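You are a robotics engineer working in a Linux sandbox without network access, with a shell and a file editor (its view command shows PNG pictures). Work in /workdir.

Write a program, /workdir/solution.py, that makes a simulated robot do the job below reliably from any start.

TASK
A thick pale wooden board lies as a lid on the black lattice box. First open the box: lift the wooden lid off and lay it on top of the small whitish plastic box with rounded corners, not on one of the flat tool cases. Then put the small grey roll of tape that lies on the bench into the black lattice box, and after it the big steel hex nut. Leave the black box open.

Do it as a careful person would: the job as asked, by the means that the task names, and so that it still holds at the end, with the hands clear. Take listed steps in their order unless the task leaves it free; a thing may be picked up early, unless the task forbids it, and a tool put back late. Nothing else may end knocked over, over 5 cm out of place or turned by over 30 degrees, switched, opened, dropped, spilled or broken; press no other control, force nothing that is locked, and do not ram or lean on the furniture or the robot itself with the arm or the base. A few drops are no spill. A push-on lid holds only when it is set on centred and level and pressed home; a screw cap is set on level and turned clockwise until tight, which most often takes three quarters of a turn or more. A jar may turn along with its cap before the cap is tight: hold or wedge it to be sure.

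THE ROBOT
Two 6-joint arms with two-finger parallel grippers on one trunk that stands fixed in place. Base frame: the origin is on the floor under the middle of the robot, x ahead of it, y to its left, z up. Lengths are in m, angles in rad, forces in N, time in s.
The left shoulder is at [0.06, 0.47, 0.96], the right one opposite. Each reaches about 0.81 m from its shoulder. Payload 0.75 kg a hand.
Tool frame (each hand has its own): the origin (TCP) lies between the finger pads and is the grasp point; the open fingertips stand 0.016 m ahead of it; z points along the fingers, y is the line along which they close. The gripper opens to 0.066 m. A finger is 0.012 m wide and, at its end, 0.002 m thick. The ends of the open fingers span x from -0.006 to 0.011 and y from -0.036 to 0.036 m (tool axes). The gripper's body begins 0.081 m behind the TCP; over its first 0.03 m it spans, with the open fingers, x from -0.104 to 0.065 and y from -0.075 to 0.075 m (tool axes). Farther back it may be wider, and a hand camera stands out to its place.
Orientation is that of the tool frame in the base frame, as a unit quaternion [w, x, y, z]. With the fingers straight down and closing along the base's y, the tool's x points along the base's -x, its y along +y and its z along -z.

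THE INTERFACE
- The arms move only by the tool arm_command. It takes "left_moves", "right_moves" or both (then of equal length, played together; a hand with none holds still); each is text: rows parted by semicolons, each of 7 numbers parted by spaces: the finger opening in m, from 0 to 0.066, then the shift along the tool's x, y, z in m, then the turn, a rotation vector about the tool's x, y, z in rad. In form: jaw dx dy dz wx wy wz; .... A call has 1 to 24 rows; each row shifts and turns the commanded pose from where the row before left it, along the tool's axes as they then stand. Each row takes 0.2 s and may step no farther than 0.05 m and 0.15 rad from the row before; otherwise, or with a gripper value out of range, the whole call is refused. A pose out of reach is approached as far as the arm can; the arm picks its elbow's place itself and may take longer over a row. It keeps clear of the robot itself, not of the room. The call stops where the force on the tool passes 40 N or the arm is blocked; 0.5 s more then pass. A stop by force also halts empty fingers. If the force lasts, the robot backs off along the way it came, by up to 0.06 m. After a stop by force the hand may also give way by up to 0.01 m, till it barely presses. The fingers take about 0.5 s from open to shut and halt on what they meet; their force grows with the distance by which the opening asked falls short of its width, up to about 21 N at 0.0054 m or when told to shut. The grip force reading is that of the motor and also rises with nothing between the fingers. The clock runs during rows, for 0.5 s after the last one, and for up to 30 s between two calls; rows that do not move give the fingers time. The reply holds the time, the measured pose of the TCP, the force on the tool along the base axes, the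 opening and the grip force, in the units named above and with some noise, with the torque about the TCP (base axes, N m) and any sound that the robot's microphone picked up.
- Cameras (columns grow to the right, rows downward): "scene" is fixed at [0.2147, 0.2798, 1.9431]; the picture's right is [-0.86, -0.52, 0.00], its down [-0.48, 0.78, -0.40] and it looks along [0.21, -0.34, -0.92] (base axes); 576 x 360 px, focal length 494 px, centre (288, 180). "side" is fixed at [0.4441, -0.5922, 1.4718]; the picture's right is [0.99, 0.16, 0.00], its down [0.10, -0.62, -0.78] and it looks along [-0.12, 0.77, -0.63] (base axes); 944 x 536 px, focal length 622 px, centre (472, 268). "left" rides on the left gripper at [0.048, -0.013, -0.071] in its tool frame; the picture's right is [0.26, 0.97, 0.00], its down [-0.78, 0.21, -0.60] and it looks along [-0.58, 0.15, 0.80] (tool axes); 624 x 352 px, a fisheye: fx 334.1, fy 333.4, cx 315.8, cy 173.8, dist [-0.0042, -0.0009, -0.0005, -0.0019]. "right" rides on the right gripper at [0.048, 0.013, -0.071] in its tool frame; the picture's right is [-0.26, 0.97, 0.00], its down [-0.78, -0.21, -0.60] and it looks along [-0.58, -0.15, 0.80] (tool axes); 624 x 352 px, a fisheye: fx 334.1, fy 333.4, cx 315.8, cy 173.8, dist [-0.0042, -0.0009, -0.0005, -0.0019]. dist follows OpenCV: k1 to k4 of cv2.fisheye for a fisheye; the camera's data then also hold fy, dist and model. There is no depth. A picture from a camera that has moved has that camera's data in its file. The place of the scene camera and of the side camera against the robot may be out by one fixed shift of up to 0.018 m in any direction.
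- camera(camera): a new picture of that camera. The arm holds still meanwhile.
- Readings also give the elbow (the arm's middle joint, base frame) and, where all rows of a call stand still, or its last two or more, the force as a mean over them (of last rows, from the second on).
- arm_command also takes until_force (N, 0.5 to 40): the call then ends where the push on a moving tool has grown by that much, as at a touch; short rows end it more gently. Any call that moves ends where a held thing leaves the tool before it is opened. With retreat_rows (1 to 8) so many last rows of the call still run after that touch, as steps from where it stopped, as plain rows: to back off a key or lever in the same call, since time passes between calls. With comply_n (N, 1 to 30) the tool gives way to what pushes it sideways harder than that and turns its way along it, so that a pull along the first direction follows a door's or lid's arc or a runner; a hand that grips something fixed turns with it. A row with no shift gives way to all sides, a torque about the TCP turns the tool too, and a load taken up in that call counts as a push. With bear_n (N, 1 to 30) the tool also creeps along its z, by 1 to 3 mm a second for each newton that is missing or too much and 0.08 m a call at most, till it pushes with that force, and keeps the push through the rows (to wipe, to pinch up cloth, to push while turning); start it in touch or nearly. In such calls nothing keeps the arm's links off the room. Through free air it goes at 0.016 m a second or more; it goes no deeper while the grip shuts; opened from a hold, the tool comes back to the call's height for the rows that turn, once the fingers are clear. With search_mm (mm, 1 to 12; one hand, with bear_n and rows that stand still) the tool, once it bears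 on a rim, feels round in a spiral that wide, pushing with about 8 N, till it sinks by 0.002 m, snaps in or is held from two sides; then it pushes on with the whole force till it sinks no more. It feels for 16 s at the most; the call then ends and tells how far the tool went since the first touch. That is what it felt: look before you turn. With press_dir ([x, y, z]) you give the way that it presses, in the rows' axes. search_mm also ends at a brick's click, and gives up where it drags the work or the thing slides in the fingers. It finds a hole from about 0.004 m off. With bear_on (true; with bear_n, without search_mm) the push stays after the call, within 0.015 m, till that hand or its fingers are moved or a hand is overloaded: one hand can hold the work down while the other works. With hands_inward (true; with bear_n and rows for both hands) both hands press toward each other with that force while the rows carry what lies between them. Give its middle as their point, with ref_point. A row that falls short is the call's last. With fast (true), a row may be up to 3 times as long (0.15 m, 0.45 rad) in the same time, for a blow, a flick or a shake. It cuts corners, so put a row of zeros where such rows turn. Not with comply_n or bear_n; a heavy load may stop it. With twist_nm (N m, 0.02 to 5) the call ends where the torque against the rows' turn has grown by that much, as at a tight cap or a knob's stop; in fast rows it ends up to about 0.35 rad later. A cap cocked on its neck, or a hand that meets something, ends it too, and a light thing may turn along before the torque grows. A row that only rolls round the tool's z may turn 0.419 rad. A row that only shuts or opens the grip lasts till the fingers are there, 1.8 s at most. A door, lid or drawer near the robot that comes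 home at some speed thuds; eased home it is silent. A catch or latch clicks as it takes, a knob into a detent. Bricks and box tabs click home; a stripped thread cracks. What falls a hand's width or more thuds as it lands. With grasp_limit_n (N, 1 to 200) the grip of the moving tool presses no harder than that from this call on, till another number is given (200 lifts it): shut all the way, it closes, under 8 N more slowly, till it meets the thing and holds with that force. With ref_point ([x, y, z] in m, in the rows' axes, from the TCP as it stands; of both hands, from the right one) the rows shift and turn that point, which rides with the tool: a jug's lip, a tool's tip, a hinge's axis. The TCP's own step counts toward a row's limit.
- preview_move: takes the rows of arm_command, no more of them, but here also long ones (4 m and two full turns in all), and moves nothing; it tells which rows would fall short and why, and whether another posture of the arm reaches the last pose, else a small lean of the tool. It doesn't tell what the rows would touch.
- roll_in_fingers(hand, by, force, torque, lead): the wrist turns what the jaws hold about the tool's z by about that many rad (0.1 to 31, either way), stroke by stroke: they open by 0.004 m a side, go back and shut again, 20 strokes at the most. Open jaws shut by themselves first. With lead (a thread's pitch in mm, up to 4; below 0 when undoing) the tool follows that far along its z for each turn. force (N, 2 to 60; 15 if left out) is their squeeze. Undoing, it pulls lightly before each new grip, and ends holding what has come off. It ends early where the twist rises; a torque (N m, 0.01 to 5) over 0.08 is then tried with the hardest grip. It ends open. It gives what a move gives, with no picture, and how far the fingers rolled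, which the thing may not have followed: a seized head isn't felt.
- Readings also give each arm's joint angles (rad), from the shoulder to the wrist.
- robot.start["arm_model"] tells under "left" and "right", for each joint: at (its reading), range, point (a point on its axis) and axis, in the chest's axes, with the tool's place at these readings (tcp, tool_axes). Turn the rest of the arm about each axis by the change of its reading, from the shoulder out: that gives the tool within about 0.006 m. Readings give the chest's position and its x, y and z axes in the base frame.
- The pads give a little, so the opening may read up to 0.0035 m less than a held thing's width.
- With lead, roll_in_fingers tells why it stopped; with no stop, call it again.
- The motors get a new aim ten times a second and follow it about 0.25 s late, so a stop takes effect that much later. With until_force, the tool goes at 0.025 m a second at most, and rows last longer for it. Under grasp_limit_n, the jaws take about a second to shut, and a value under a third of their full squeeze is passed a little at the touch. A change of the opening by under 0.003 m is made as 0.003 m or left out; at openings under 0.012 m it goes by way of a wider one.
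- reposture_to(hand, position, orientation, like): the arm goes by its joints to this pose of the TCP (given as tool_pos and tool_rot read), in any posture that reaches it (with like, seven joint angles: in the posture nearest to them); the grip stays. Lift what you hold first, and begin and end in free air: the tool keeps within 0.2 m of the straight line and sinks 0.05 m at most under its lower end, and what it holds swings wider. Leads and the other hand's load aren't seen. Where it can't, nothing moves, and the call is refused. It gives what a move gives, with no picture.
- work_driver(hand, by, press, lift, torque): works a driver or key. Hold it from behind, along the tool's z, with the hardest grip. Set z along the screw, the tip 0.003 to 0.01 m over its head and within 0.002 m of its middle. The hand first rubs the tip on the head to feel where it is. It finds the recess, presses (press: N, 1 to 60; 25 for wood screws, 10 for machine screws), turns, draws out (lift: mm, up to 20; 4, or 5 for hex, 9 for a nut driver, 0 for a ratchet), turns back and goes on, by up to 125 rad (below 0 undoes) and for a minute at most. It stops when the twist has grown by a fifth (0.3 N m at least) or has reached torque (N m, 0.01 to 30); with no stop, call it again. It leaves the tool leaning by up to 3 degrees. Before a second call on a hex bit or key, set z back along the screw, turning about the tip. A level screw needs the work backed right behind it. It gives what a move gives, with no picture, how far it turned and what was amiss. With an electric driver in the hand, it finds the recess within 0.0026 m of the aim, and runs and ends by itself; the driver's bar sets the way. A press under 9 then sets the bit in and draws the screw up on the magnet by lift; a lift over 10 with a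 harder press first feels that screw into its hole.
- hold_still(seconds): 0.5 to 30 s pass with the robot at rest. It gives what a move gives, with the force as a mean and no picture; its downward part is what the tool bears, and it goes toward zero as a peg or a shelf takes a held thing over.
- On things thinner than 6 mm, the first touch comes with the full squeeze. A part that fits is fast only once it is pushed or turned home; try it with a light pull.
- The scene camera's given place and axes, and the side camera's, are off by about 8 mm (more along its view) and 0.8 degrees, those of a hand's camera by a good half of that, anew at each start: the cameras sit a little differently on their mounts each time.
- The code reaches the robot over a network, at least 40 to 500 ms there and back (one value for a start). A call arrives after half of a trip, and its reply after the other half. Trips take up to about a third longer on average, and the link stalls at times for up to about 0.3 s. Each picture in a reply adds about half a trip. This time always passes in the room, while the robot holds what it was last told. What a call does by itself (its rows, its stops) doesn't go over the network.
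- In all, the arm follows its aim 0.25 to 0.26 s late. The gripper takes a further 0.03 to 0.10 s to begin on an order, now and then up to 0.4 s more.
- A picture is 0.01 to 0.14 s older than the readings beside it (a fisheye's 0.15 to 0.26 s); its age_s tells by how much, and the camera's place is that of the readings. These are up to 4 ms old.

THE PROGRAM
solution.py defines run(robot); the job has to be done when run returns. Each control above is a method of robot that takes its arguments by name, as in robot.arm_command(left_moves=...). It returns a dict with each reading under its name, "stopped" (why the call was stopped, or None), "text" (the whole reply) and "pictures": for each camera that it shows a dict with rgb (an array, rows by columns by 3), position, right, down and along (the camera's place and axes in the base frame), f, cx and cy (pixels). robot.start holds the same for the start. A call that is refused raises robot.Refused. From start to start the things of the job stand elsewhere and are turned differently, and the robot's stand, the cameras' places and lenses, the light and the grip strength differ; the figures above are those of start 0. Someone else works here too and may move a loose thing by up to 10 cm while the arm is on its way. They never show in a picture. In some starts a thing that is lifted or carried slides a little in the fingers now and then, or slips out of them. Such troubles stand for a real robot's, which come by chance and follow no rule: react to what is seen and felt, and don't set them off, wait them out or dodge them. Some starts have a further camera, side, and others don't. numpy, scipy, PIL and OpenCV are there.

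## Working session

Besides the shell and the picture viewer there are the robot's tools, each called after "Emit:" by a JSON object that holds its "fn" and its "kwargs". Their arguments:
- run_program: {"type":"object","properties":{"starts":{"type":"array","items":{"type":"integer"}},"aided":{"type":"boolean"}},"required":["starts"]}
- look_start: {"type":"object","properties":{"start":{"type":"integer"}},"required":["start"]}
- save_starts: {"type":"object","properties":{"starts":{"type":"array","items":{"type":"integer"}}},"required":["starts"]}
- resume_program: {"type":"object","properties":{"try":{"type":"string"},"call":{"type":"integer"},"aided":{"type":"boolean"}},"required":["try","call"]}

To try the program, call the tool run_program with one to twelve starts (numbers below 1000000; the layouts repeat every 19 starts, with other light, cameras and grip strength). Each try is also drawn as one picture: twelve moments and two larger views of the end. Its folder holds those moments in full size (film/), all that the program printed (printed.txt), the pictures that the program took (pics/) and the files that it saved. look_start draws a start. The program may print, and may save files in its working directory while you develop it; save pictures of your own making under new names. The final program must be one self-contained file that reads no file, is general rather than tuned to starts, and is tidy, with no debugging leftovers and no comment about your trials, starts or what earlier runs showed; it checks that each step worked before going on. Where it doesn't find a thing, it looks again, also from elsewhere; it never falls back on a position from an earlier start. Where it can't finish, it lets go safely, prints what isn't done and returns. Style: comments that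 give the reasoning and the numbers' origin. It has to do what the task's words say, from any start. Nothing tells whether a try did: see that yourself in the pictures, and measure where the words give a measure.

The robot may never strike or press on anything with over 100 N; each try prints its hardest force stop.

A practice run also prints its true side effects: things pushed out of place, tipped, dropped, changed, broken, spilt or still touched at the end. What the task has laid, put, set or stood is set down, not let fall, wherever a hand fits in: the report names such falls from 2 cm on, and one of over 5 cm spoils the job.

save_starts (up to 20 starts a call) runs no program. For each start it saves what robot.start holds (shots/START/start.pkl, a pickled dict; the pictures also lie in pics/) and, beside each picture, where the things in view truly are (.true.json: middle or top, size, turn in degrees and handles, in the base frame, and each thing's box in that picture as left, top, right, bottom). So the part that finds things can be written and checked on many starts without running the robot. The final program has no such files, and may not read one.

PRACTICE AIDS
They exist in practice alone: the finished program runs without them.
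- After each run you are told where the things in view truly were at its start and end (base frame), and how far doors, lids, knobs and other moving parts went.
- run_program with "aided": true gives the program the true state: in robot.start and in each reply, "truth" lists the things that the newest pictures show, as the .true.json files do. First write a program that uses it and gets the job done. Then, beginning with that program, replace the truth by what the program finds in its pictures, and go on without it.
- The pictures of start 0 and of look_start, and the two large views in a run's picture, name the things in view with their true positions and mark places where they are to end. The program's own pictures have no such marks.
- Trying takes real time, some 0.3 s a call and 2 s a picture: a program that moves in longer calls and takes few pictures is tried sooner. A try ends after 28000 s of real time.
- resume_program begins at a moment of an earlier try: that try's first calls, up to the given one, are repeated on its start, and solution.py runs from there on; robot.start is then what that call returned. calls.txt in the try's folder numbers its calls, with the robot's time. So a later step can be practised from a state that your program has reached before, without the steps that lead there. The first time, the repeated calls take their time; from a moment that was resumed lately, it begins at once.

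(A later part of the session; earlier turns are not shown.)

```bash
cd /workdir; ls; ls dev runs; cat dev/base0.py; cat dev/e7.py
```

```text
dev
pics
runs
shots
solution.py
start0
dev:
base0.py
cam.py
e1.py
e2.py
e3.py
e4.py
e5.py
e6.py
e7.py
m1.png
m2.png
m3.png
mont.py
shape.py
summ.py
t1.py
t2.py
tile.py

runs:
002_start0
003_start16
004_start16
005_start16
006_start16
007_start16
008_start10
009_start16
010_start16
011_start16
import numpy as np, pickle, time, cv2
from scipy.spatial.transform import Rotation as Rot
np.set_printoptions(precision=4,suppress=True,linewidth=200)
def q2R(q): return Rot.from_quat([q[1],q[2],q[3],q[0]]).as_matrix()
def pose(r,h): return np.array(r[h+'_tool_pos'],float),q2R(r[h+'_tool_rot'])
def toolR(az,tilt,roll=0):
    az,tilt,roll=np.radians([az,tilt,roll])
    return Rot.from_rotvec([0,0,az]).as_matrix()@Rot.from_rotvec([0,-tilt,0]).as_matrix()@np.diag([-1.,1,-1])@Rot.from_rotvec([0,0,roll]).as_matrix()
class Bot:
    def __init__(s,robot):
        s.r=robot; s.last=robot.start; s.log=[('start',{},robot.start)]
        s.cmd={h:pose(s.last,h) for h in('left','right')}; s.jaw={'left':.066,'right':.066}
    def call(s,name,**kw):
        r=getattr(s.r,name)(**kw); s.log.append((name,dict(kw,cmd=dict(s.cmd)),r))
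        if 'left_tool_pos' in r: s.last=r
        return r
    def move(s,step=0.03,rstep=0.12,n=1,hold=0,verbose=True,**kw):
        T={h:kw.pop(h) for h in('left','right') if h in kw}
        Q={}
        for h,t in T.items():
            p,R=s.cmd[h]; q0,_=ik(h,p,R); q1,d=ik(h,np.array(t[0]),t[1]); Q[h]=(q0,q1)
            assert d<.602 and abs(q1[3])<3 and abs(q1[5])<3 and q1[4]<2.15,(q1,d)
            Rs=[fk(h,q0+(q1-q0)*u)[1] for u in np.linspace(0,1,21)]
            turn=20*max(np.linalg.norm(Rot.from_matrix(A.T@B).as_rotvec()) for A,B in zip(Rs,Rs[1:]))
            n=max(n,int(np.ceil(np.linalg.norm(np.array(t[0])-p)/step)),int(np.ceil(turn/rstep)))
            if len(t)>2: s.jaw[h]=t[2]
        P={h:[(s.cmd[h][0]+(np.array(t[0])-s.cmd[h][0])*u,fk(h,Q[h][0]+(Q[h][1]-Q[h][0])*u)[1]) for u in list(np.arange(1,n+1)/n)+[1]*hold] for h,t in T.items()}
        return s.path(P,verbose=verbose,**kw)
    def path(s,P,verbose=True,**kw):
        n=len(next(iter(P.values())))
        for a in range(0,n,24):
            m={}
            for h in P:
                rows=[]
                for w in P[h][a:a+24]:
                    p,R=s.cmd[h]
                    if len(w)>2: s.jaw[h]=w[2]
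                    rows.append([s.jaw[h],*(R.T@(w[0]-p)),*Rot.from_matrix(R.T@w[1]).as_rotvec()]); s.cmd[h]=w[:2]
                m[h+'_moves']='; '.join(' '.join('%.5f'%v for v in row) for row in rows)
            r=s.call('arm_command',**m,**kw)
            odd={k:v for k,v in r.items() if k not in s.r.start and 'allow' not in k}
            if odd: print('ODD',odd)
            if r['stopped']:
                print('STOP',r['stopped'])
                for h in P: s.cmd[h]=pose(r,h)
                break
        if verbose:
            for h in P: s.show(h)
        return r
    def show(s,h):
        r=s.last;p,R=pose(r,h)
        print('%.1f'%r['clock'],h,'p',p,'err',np.round((p-s.cmd[h][0])*1000,1),'rot',np.round(np.degrees(Rot.from_matrix(R@s.cmd[h][1].T).as_rotvec()),1),'F',r[h+'_wrist_force'],'jaw',r[h+'_opening'],r[h+'_grip_force'])
    def cam(s,c): return s.call('camera',camera=c)
    def save(s): pickle.dump(s.log,open('log.pkl','wb'))
def truth(r): return {t['name']:t for t in r['truth']} if isinstance(r['truth'],list) else r['truth']
L1,L2,L3=0.3059,0.3,0.1997
SH={'left':np.array([.06,.47,.96]),'right':np.array([.06,-.47,.96])}
def Rz(a): return Rot.from_rotvec([0,0,a]).as_matrix()
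def Ry(a): return Rot.from_rotvec([0,a,0]).as_matrix()
def Rx(a): return Rot.from_rotvec([a,0,0]).as_matrix()
TOOL0=np.array([[0,0,1.],[0,1,0],[-1,0,0]])
def fk(h,q):
    p=SH[h].copy();R=Rz(q[0]);P=[p];A=[R[:,2]]
    P.append(p);A.append(R[:,1]);R=R@Ry(q[1]);p=p+R@[.05955,0,.3]
    P.append(p);A.append(R[:,1]);R=R@Ry(q[2]-np.pi/2);p=p+R@[L2,0,0]
    P.append(p);A.append(R[:,0]);R=R@Rx(q[3])
    P.append(p);A.append(R[:,1]);R=R@Ry(q[4])
    P.append(p);A.append(R[:,0]);R=R@Rx(q[5]);p=p+R@[L3,0,0]
    J=np.array([np.r_[np.cross(a,p-c),a] for a,c in zip(A,P)]).T
    return p,R@TOOL0,J
def ik(h,p,R):
    w=p-L3*R[:,2]-SH[h];d=np.linalg.norm(w);az=np.arctan2(w[1],w[0]);el=np.arctan2(w[2],np.hypot(w[0],w[1]))
    dd=min(d,L1+L2-1e-6)
    e1=el+np.arccos((L1*L1+dd*dd-L2*L2)/(2*L1*dd));e2=el-np.arccos((L2*L2+dd*dd-L1*L1)/(2*L2*dd))
    q1=np.arctan2(.3,.05955)-e1;q2=np.pi/2-q1-e2
    M=(Rz(az)@Ry(-e2)).T@R@TOOL0.T
    q4=np.arccos(np.clip(M[0,0],-1,1));q3=np.arctan2(M[1,0],-M[2,0]);q5=np.arctan2(M[0,1],M[0,2])
    return np.array([az,q1,q2,q3,q4,q5]),d
def joints(r,h):
    q=np.array(r[h+'_joint angles'])[[0,1,3,4,5,6]]
    return q*np.array([-1,1,1,-1,1,-1]) if h=='left' else q
KJ=np.array([165,265,230,95,100,50.])
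def pushed(h,p,R,f):
    q,_=ik(h,p,R); J=fk(h,q)[2]; f=np.array(f,float)
    pp,RR,_=fk(h,q+J.T@np.r_[f,np.cross(.016*R[:,2],f)]/KJ)
    return pp,RR
def run(robot):
    b=Bot(robot)
    try:
        def tr():
            r=b.cam('side'); t=truth(r); print([(t[k]['centre'],t[k]['yaw'],t[k]['tilt']) for k in('shelf board','plastic basket')])
            return np.array(t['shelf board']['centre'])
        c=tr(); x=np.array([1.,0,0]); z=np.array([0,0,1.])
        R=toolR(0,84,90); p=c+[-.07+.028-.016,0,.002]
        print(ik('left',p,R))
        b.move(left=(p-.06*x+.12*z,R,.066))
        b.move(left=(p-.06*x-.004*z,R))
        b.cam('left')
        b.move(left=(p,R),step=.01)
        b.cam('left'); tr()
        b.move(left=(p,R,0.0),hold=4)
        b.cam('left'); tr()
        for u in (.02,.04,.07,.1):
            b.move(left=(p+u*z,R),step=.007); tr()
        b.cam('left')
        b.call('hold_still',seconds=5); b.show('left'); tr()
    finally: b.save()
```

```bash
cd /workdir; cat dev/summ.py; python dev/summ.py; cat dev/cam.py dev/tile.py dev/mont.py
```

```text
import pickle,json,glob,sys,numpy as np
for s in map(int,sys.argv[1:]):
    d=pickle.load(open(f'shots/{s}/start.pkl','rb'))
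    th={}
    for f in glob.glob(f'shots/{s}/pics/*.true.json'):
        for t in json.load(open(f))['things']: th[(t['name'],tuple(t['centre']))]=t
    print('==',s,list(d['pictures']),'L',d['left_tool_pos'],'R',d['right_tool_pos'],'chest',d['chest position'], 'sh',d['arm_model']['left']['point'][1],d['arm_model']['right']['point'][1])
    p=d['pictures']['scene'];print('  scene',p['position'],p['along'],p['f'],p['rgb'].shape)
    if 'side' in d['pictures']:
        p=d['pictures']['side'];print('  side',p['position'],p['along'],p['f'],p['rgb'].shape)
    for k,t in th.items():
        if k[0] in('shelf board','screw assortment box','tape roll','plastic basket','hex nut'):
            print('  ',k[0],t['centre'],t['size'],t['yaw'],t['tilt'],t['foot_top_z'])
    print('   others',[(k[0],k[1][:2]) for k in th if k[0] not in('shelf board','screw assortment box','tape roll','plastic basket','hex nut')])
import numpy as np, cv2, pickle
from scipy.spatial.transform import Rotation as Rot
np.set_printoptions(precision=4,suppress=True,linewidth=200)
def q2R(q): return Rot.from_quat([q[1],q[2],q[3],q[0]]).as_matrix()
def proj(p,X,R=None,C=None):
    if R is None: R=np.array([p['right'],p['down'],p['along']])
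    if C is None: C=np.array(p['position'])
    c=(X-C)@R.T
    if p.get('model')=='fisheye':
        r=np.hypot(c[...,0],c[...,1])+1e-12; t=np.arctan2(r,c[...,2]); k=p['dist']; t2=t*t
        s=t*(1+t2*(k[0]+t2*(k[1]+t2*(k[2]+t2*k[3]))))/r
        return np.stack([p['cx']+p['f']*s*c[...,0],p['cy']+p['fy']*s*c[...,1]],-1)
    return np.stack([p['cx']+p['f']*c[...,0]/c[...,2],p['cy']+p['f']*c[...,1]/c[...,2]],-1)
import sys,cv2,numpy as np
# usage: tile.py out cols scale file[:x0,y0,x1,y1[:scale]] ...
out,cols,sc=sys.argv[1],int(sys.argv[2]),float(sys.argv[3]); ims=[]
for a in sys.argv[4:]:
    p=a.split(':'); im=cv2.imread(p[0]); s=sc
    if len(p)>1 and p[1]: x0,y0,x1,y1=map(int,p[1].split(',')); im=im[y0:y1,x0:x1]
    if len(p)>2: s=float(p[2])
    im=cv2.resize(im,None,fx=s,fy=s,interpolation=cv2.INTER_CUBIC if s>1 else cv2.INTER_AREA)
    cv2.putText(im,p[0].split('/')[-1][:-4],(3,14),0,0.5,(0,0,255),1); ims.append(im)
H=max(i.shape[0] for i in ims);W=max(i.shape[1] for i in ims);rows=(len(ims)+cols-1)//cols
M=np.zeros((rows*H,cols*W,3),np.uint8)
for k,i in enumerate(ims): M[k//cols*H:k//cols*H+i.shape[0],k%cols*W:k%cols*W+i.shape[1]]=i
cv2.imwrite(out,M)
import pickle,sys,numpy as np,cv2
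cam=sys.argv[1]; out=sys.argv[2]; cols=int(sys.argv[3])
ims=[]
for s in map(int,sys.argv[4:]):
    d=pickle.load(open(f'shots/{s}/start.pkl','rb'))
    if cam not in d['pictures']: continue
    im=np.ascontiguousarray(d['pictures'][cam]['rgb'][...,::-1])
    cv2.putText(im,str(s),(5,25),0,0.8,(0,0,255),2); ims.append(im)
H=max(i.shape[0] for i in ims);W=max(i.shape[1] for i in ims)
rows=(len(ims)+cols-1)//cols
M=np.zeros((rows*H,cols*W,3),np.uint8)
for k,i in enumerate(ims): M[k//cols*H:k//cols*H+i.shape[0],k%cols*W:k%cols*W+i.shape[1]]=i
cv2.imwrite(out,M)
```

View /workdir/start0/pics/000_scene.png

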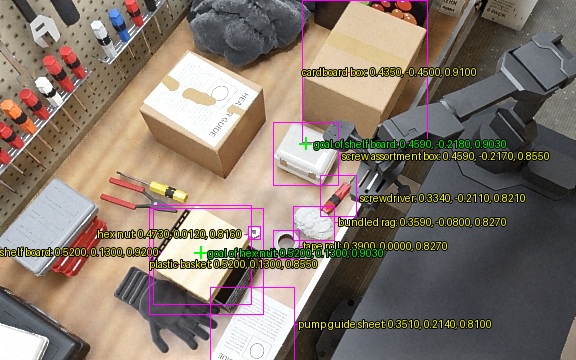

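View /workdir/start0/pics/000_side.png

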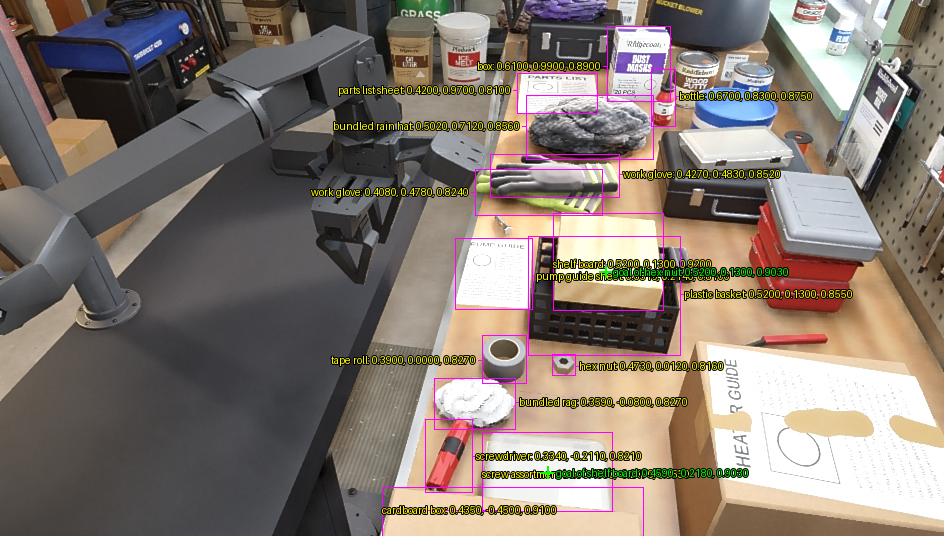

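```bash
cd /workdir; python - <<'E'
import pickle,json,glob,numpy as np
for s in range(19):
    d=pickle.load(open(f'shots/{s}/start.pkl','rb'))
    th={}
    for f in glob.glob(f'shots/{s}/pics/*.true.json'):
        for t in json.load(open(f))['things']: th[t['name']]=t
    def g(n):
        t=th.get(n)
        return '(%.3f %.3f %4.0f)'%(t['centre'][0],t['centre'][1],t['yaw']) if t else '-'*18
    print('%2d'%s,'bask',g('plastic basket'),'white',g('screw assortment box'),'tape',g('tape roll'),'nut',g('hex nut'),'carton',g('cardboard box'),'sh',d['arm_model']['right']['point'][1], d['chest position'])
E
python dev/mont.py scene dev/m1.png 3 0 1 2 3 4 5 6 7 8 9 10 11
```

```text
 0 bask (0.520 0.130    0) white (0.459 -0.217 -176) tape (0.390 0.000    0) nut (0.473 0.012 -152) carton (0.435 -0.450    2) sh [0.06, -0.47, 0.0] [0.0001, -0.0, 0.9597]
 1 bask (0.496 0.167   -1) white (0.408 -0.162 -176) tape (0.340 0.050    0) nut (0.269 0.086  119) carton (0.670 -0.120    0) sh [0.06, -0.47, 0.0] [0.0001, 0.0001, 0.9601]
 2 bask (0.470 0.130    0) white (0.455 -0.223   66) tape (0.340 0.000    0) nut (0.256 -0.002 -114) carton (0.670 -0.170    0) sh [0.06, -0.47, 0.0] [0.0001, 0.0001, 0.96]
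 3 bask (0.481 0.127  102) white (0.458 -0.156 -107) tape (0.340 0.050    0) nut (0.329 0.154  177) carton (0.670 -0.120    0) sh [0.06, -0.47, 0.0] [-0.0, -0.0, 0.9601]
 4 bask (0.520 0.130    0) white (0.543 -0.051  -87) tape (0.390 0.000    0) nut (0.329 0.049  -82) carton ------------------ sh [0.06, -0.47, 0.0] [-0.0001, -0.0001, 0.96]
 5 bask (0.520 0.180    0) white (0.513 0.002  108) tape (0.390 0.050    0) nut (0.328 0.079   27) carton (0.435 -0.400    2) sh [0.06, -0.47, 0.0] [0.0001, 0.0, 0.96]
 6 bask (0.536 0.118  -88) white (0.502 -0.117  -92) tape (0.390 0.050    0) nut (0.311 0.128   68) carton (0.435 -0.400    2) sh [0.06, -0.47, 0.0] [-0.0003, -0.0, 0.9599]
 7 bask (0.520 0.180    0) white (0.506 -0.143  -96) tape (0.390 0.050    0) nut (0.366 0.124 -173) carton (0.435 -0.400    2) sh [0.06, -0.47, 0.0] [-0.0001, -0.0, 0.96]
 8 bask (0.517 0.082   83) white (0.471 -0.209   28) tape (0.390 0.000    0) nut (0.305 -0.003  -96) carton (0.720 -0.170    0) sh [0.06, -0.47, 0.0] [0.0, 0.0001, 0.9602]
 9 bask (0.520 0.180    0) white (0.500 0.009   83) tape (0.390 0.050    0) nut (0.306 0.077   28) carton (0.435 -0.400    2) sh [0.06, -0.47, 0.0] [0.0, 0.0002, 0.9601]
10 bask (0.553 0.104   88) white (0.464 -0.171   -4) tape (0.390 0.050    0) nut (0.319 0.117  175) carton (0.435 -0.400    2) sh [0.06, -0.47, 0.0] [-0.0001, -0.0002, 0.9601]
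11 bask (0.520 0.180    0) white (0.494 -0.009  -84) tape (0.390 0.050    0) nut (0.318 0.060  -70) carton (0.435 -0.400    2) sh [0.06, -0.47, 0.0] [0.0001, -0.0, 0.9601]
12 bask (0.470 0.180    0) white (0.445 -0.032  -92) tape (0.340 0.050    0) nut (0.323 0.139  -99) carton (0.670 -0.120    0) sh [0.06, -0.47, 0.0] [0.0001, 0.0003, 0.96]
13 bask (0.520 0.180    0) white (0.524 -0.092  -87) tape (0.390 0.050    0) nut (0.310 0.059  -46) carton (0.435 -0.400    2) sh [0.06, -0.47, 0.0] [0.0002, -0.0, 0.96]
14 bask (0.470 0.180    0) white (0.387 -0.143   90) tape (0.340 0.050    0) nut (0.261 0.141   42) carton (0.670 -0.120    0) sh [0.06, -0.47, 0.0] [-0.0, -0.0001, 0.9602]
15 bask (0.570 0.130    0) white (0.548 -0.225  149) tape (0.440 0.000    0) nut (0.415 0.064 -160) carton (0.485 -0.450    2) sh [0.06, -0.47, 0.0] [0.0, -0.0, 0.9601]
16 bask (0.470 0.180    0) white (0.454 -0.052    8) tape (0.340 0.050    0) nut (0.408 0.054   86) carton (0.670 -0.120    0) sh [0.06, -0.47, 0.0] [0.0, -0.0002, 0.9598]
17 bask (0.470 0.180    0) white (0.407 -0.174  -17) tape (0.340 0.050    0) nut (0.274 0.139  -49) carton (0.670 -0.120    0) sh [0.06, -0.47, 0.0] [-0.0, 0.0001, 0.96]
18 bask (0.470 0.130    0) white (0.435 -0.149   82) tape (0.340 0.000    0) nut (0.279 0.094 -120) carton (0.385 -0.450    2) sh [0.06, -0.47, 0.0] [-0.0, -0.0, 0.9599]
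```

View /workdir/dev/m1.png

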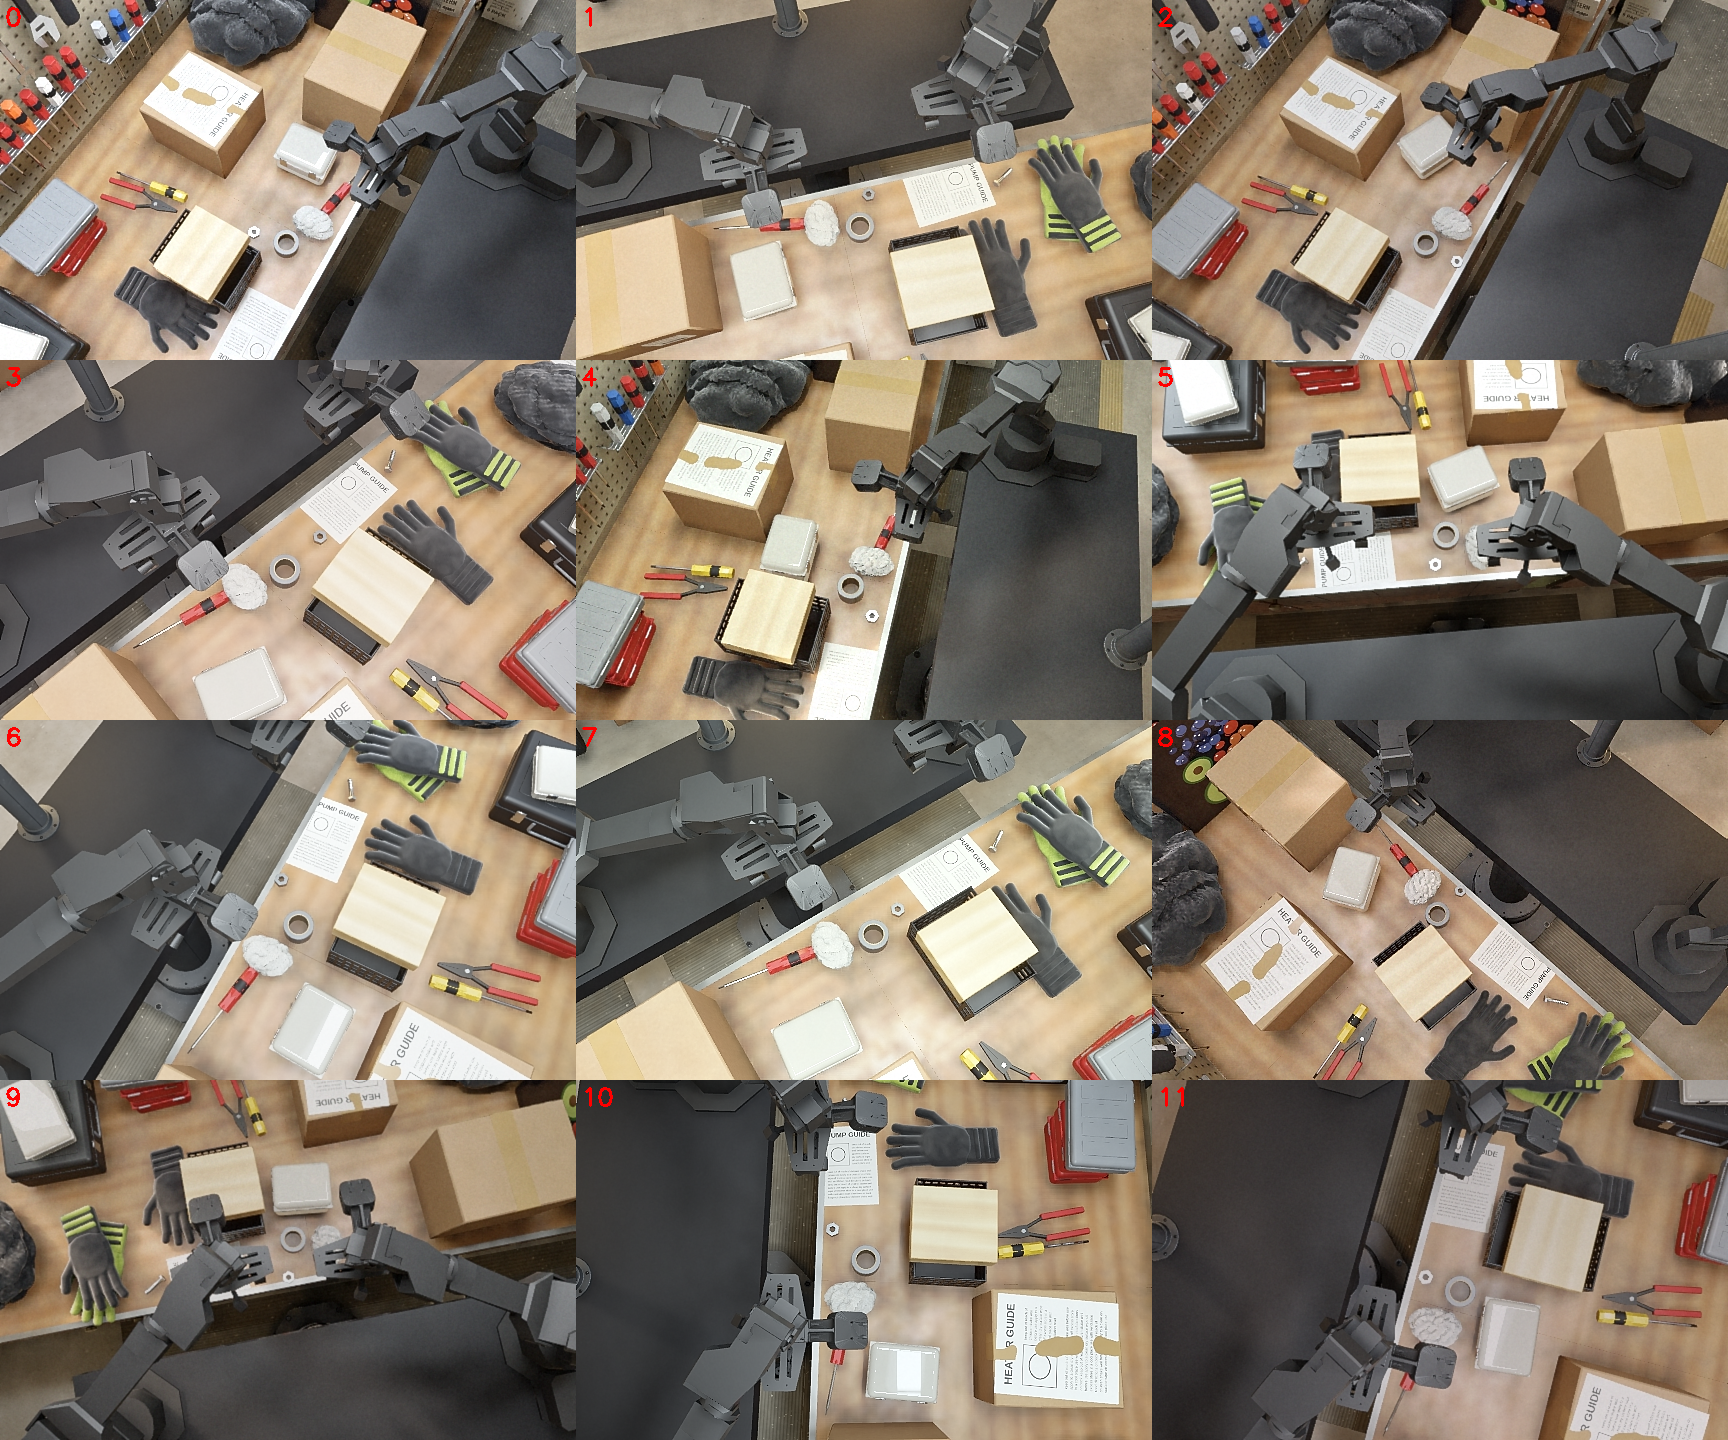

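```bash
cd /workdir; cat runs/011_start16/printed.txt | cut -c1-260; ls runs/011_start16/pics; cat dev/e6.py
```

```text
[([0.378, 0.189, 0.92], 91.0, 0), ([0.47, 0.18, 0.855], 0.0, 0)]
(array([-1.3557,  0.377 ,  2.3465,  1.7255,  1.3881, -1.1557]), np.float64(0.28813800322878474))
71.4 left p [0.2605 0.1859 1.0439] err [ 0.5 -3.1  1.9] rot [ 0.4 -0.8  0.8] F [-0.2, -14.3, -4.6] jaw 0.0658 0.1
73.0 left p [0.2606 0.1844 0.9298] err [ 0.6 -4.6 11.8] rot [-1.  -1.2  0.1] F [-1.6, -1.5, 5.4] jaw 0.0658 0.0
75.3 left p [0.3198 0.188  0.9296] err [-0.2 -1.   7.6] rot [-0.6 -0.9  0.1] F [-4.4, 11.7, 4.8] jaw 0.0658 0.7
[([0.379, 0.189, 0.92], 91.0, 0), ([0.47, 0.18, 0.855], 0.0, 0)]
ODD {'left_mean force': [-3.92, 9.43, 2.41], 'right_mean force': [0.02, 0.38, 0.16]}
77.5 left p [0.321  0.1877 0.928 ] err [ 1.  -1.3  6. ] rot [-0.1 -0.6  0.1] F [-3.6, 8.6, 1.8] jaw 0.04 33.0
[([0.382, 0.19, 0.926], 91.0, 5), ([0.47, 0.18, 0.855], 0.0, 0)]
79.0 left p [0.3207 0.1896 0.9308] err [  0.7   0.6 -11.2] rot [2.3 0.5 0.5] F [1.5, -4.9, -22.8] jaw 0.0397 32.3
[([0.381, 0.192, 0.928], 92.0, 6), ([0.47, 0.18, 0.855], 0.0, 0)]
80.5 left p [0.3206 0.1899 0.9504] err [  0.6   0.9 -11.6] rot [2.5 0.6 0.5] F [-0.2, -2.9, -20.8] jaw 0.0397 32.4
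[([0.381, 0.193, 0.947], 92.0, 6), ([0.47, 0.18, 0.855], 0.0, 0)]
82.3 left p [0.3204 0.1909 0.979 ] err [  0.4   1.9 -13. ] rot [2.7 0.7 0.6] F [-0.4, 0.8, -21.2] jaw 0.0397 32.5
[([0.381, 0.195, 0.975], 92.0, 7), ([0.47, 0.18, 0.855], 0.0, 0)]
84.2 left p [0.3202 0.1906 1.0081] err [  0.2   1.6 -13.9] rot [2.7 0.8 0.7] F [0.0, -0.2, -21.8] jaw 0.0397 31.8
[([0.381, 0.195, 1.003], 92.0, 7), ([0.47, 0.18, 0.855], 0.0, 0)]
90.1 left p [0.3201 0.1893 1.01  ] err [  0.1   0.3 -12. ] rot [2.3 0.8 0.6] F [0.5, -4.5, -19.9] jaw 0.0397 32.0
[([0.381, 0.194, 1.005], 92.0, 7), ([0.47, 0.18, 0.855], 0.0, 0)]
053_side.json
053_side.png
057_left.json
057_left.png
059_left.json
059_left.png
060_side.json
060_side.png
063_left.json
063_left.png
064_side.json
064_side.png
066_side.json
066_side.png
068_side.json
068_side.png
070_side.json
070_side.png
073_side.json
073_side.png
074_left.json
074_left.png
077_side.json
077_side.png
def run(robot):
    b=Bot(robot)
    try:
        T=truth(robot.start); c=np.array(T['shelf board']['centre'])
        def tr():
            r=b.cam('scene'); t=truth(r); print([(t[k]['centre'],t[k]['yaw'],t[k]['tilt']) for k in('shelf board','plastic basket')])
            return np.array(t['shelf board']['centre'])
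        h='left'
        tip=np.array([c[0],c[1],.94]); x=np.array([1.,0,0]); z=np.array([0,0,1.])
        for name,R,jaw,off in (('-x corner',toolR(-70,35,165),0.0,[-.005,0,.016]),('outer y',toolR(-70,35,90),0.0,[0,0,.016]),('+x corner',toolR(-70,35),0.0,[.005,0,.016]),('vertical',toolR(-70,0),0.0,[0,0,.016])):
            print(name,ik(h,tip-R@off,R))
            p0=tip-R@off
            b.move(left=(p0+.08*z,R,jaw),verbose=False)
            b.move(left=(p0-.015*z,R),step=.015,hold=1)
            for a in (.015,.03,0,-.015,-.03):
                b.move(left=(p0-.015*z+a*x,R),step=.005)
                if abs(a)==.03: tr()
            b.move(left=(p0+.08*z+a*x,R),verbose=False)
    finally: b.save()
```

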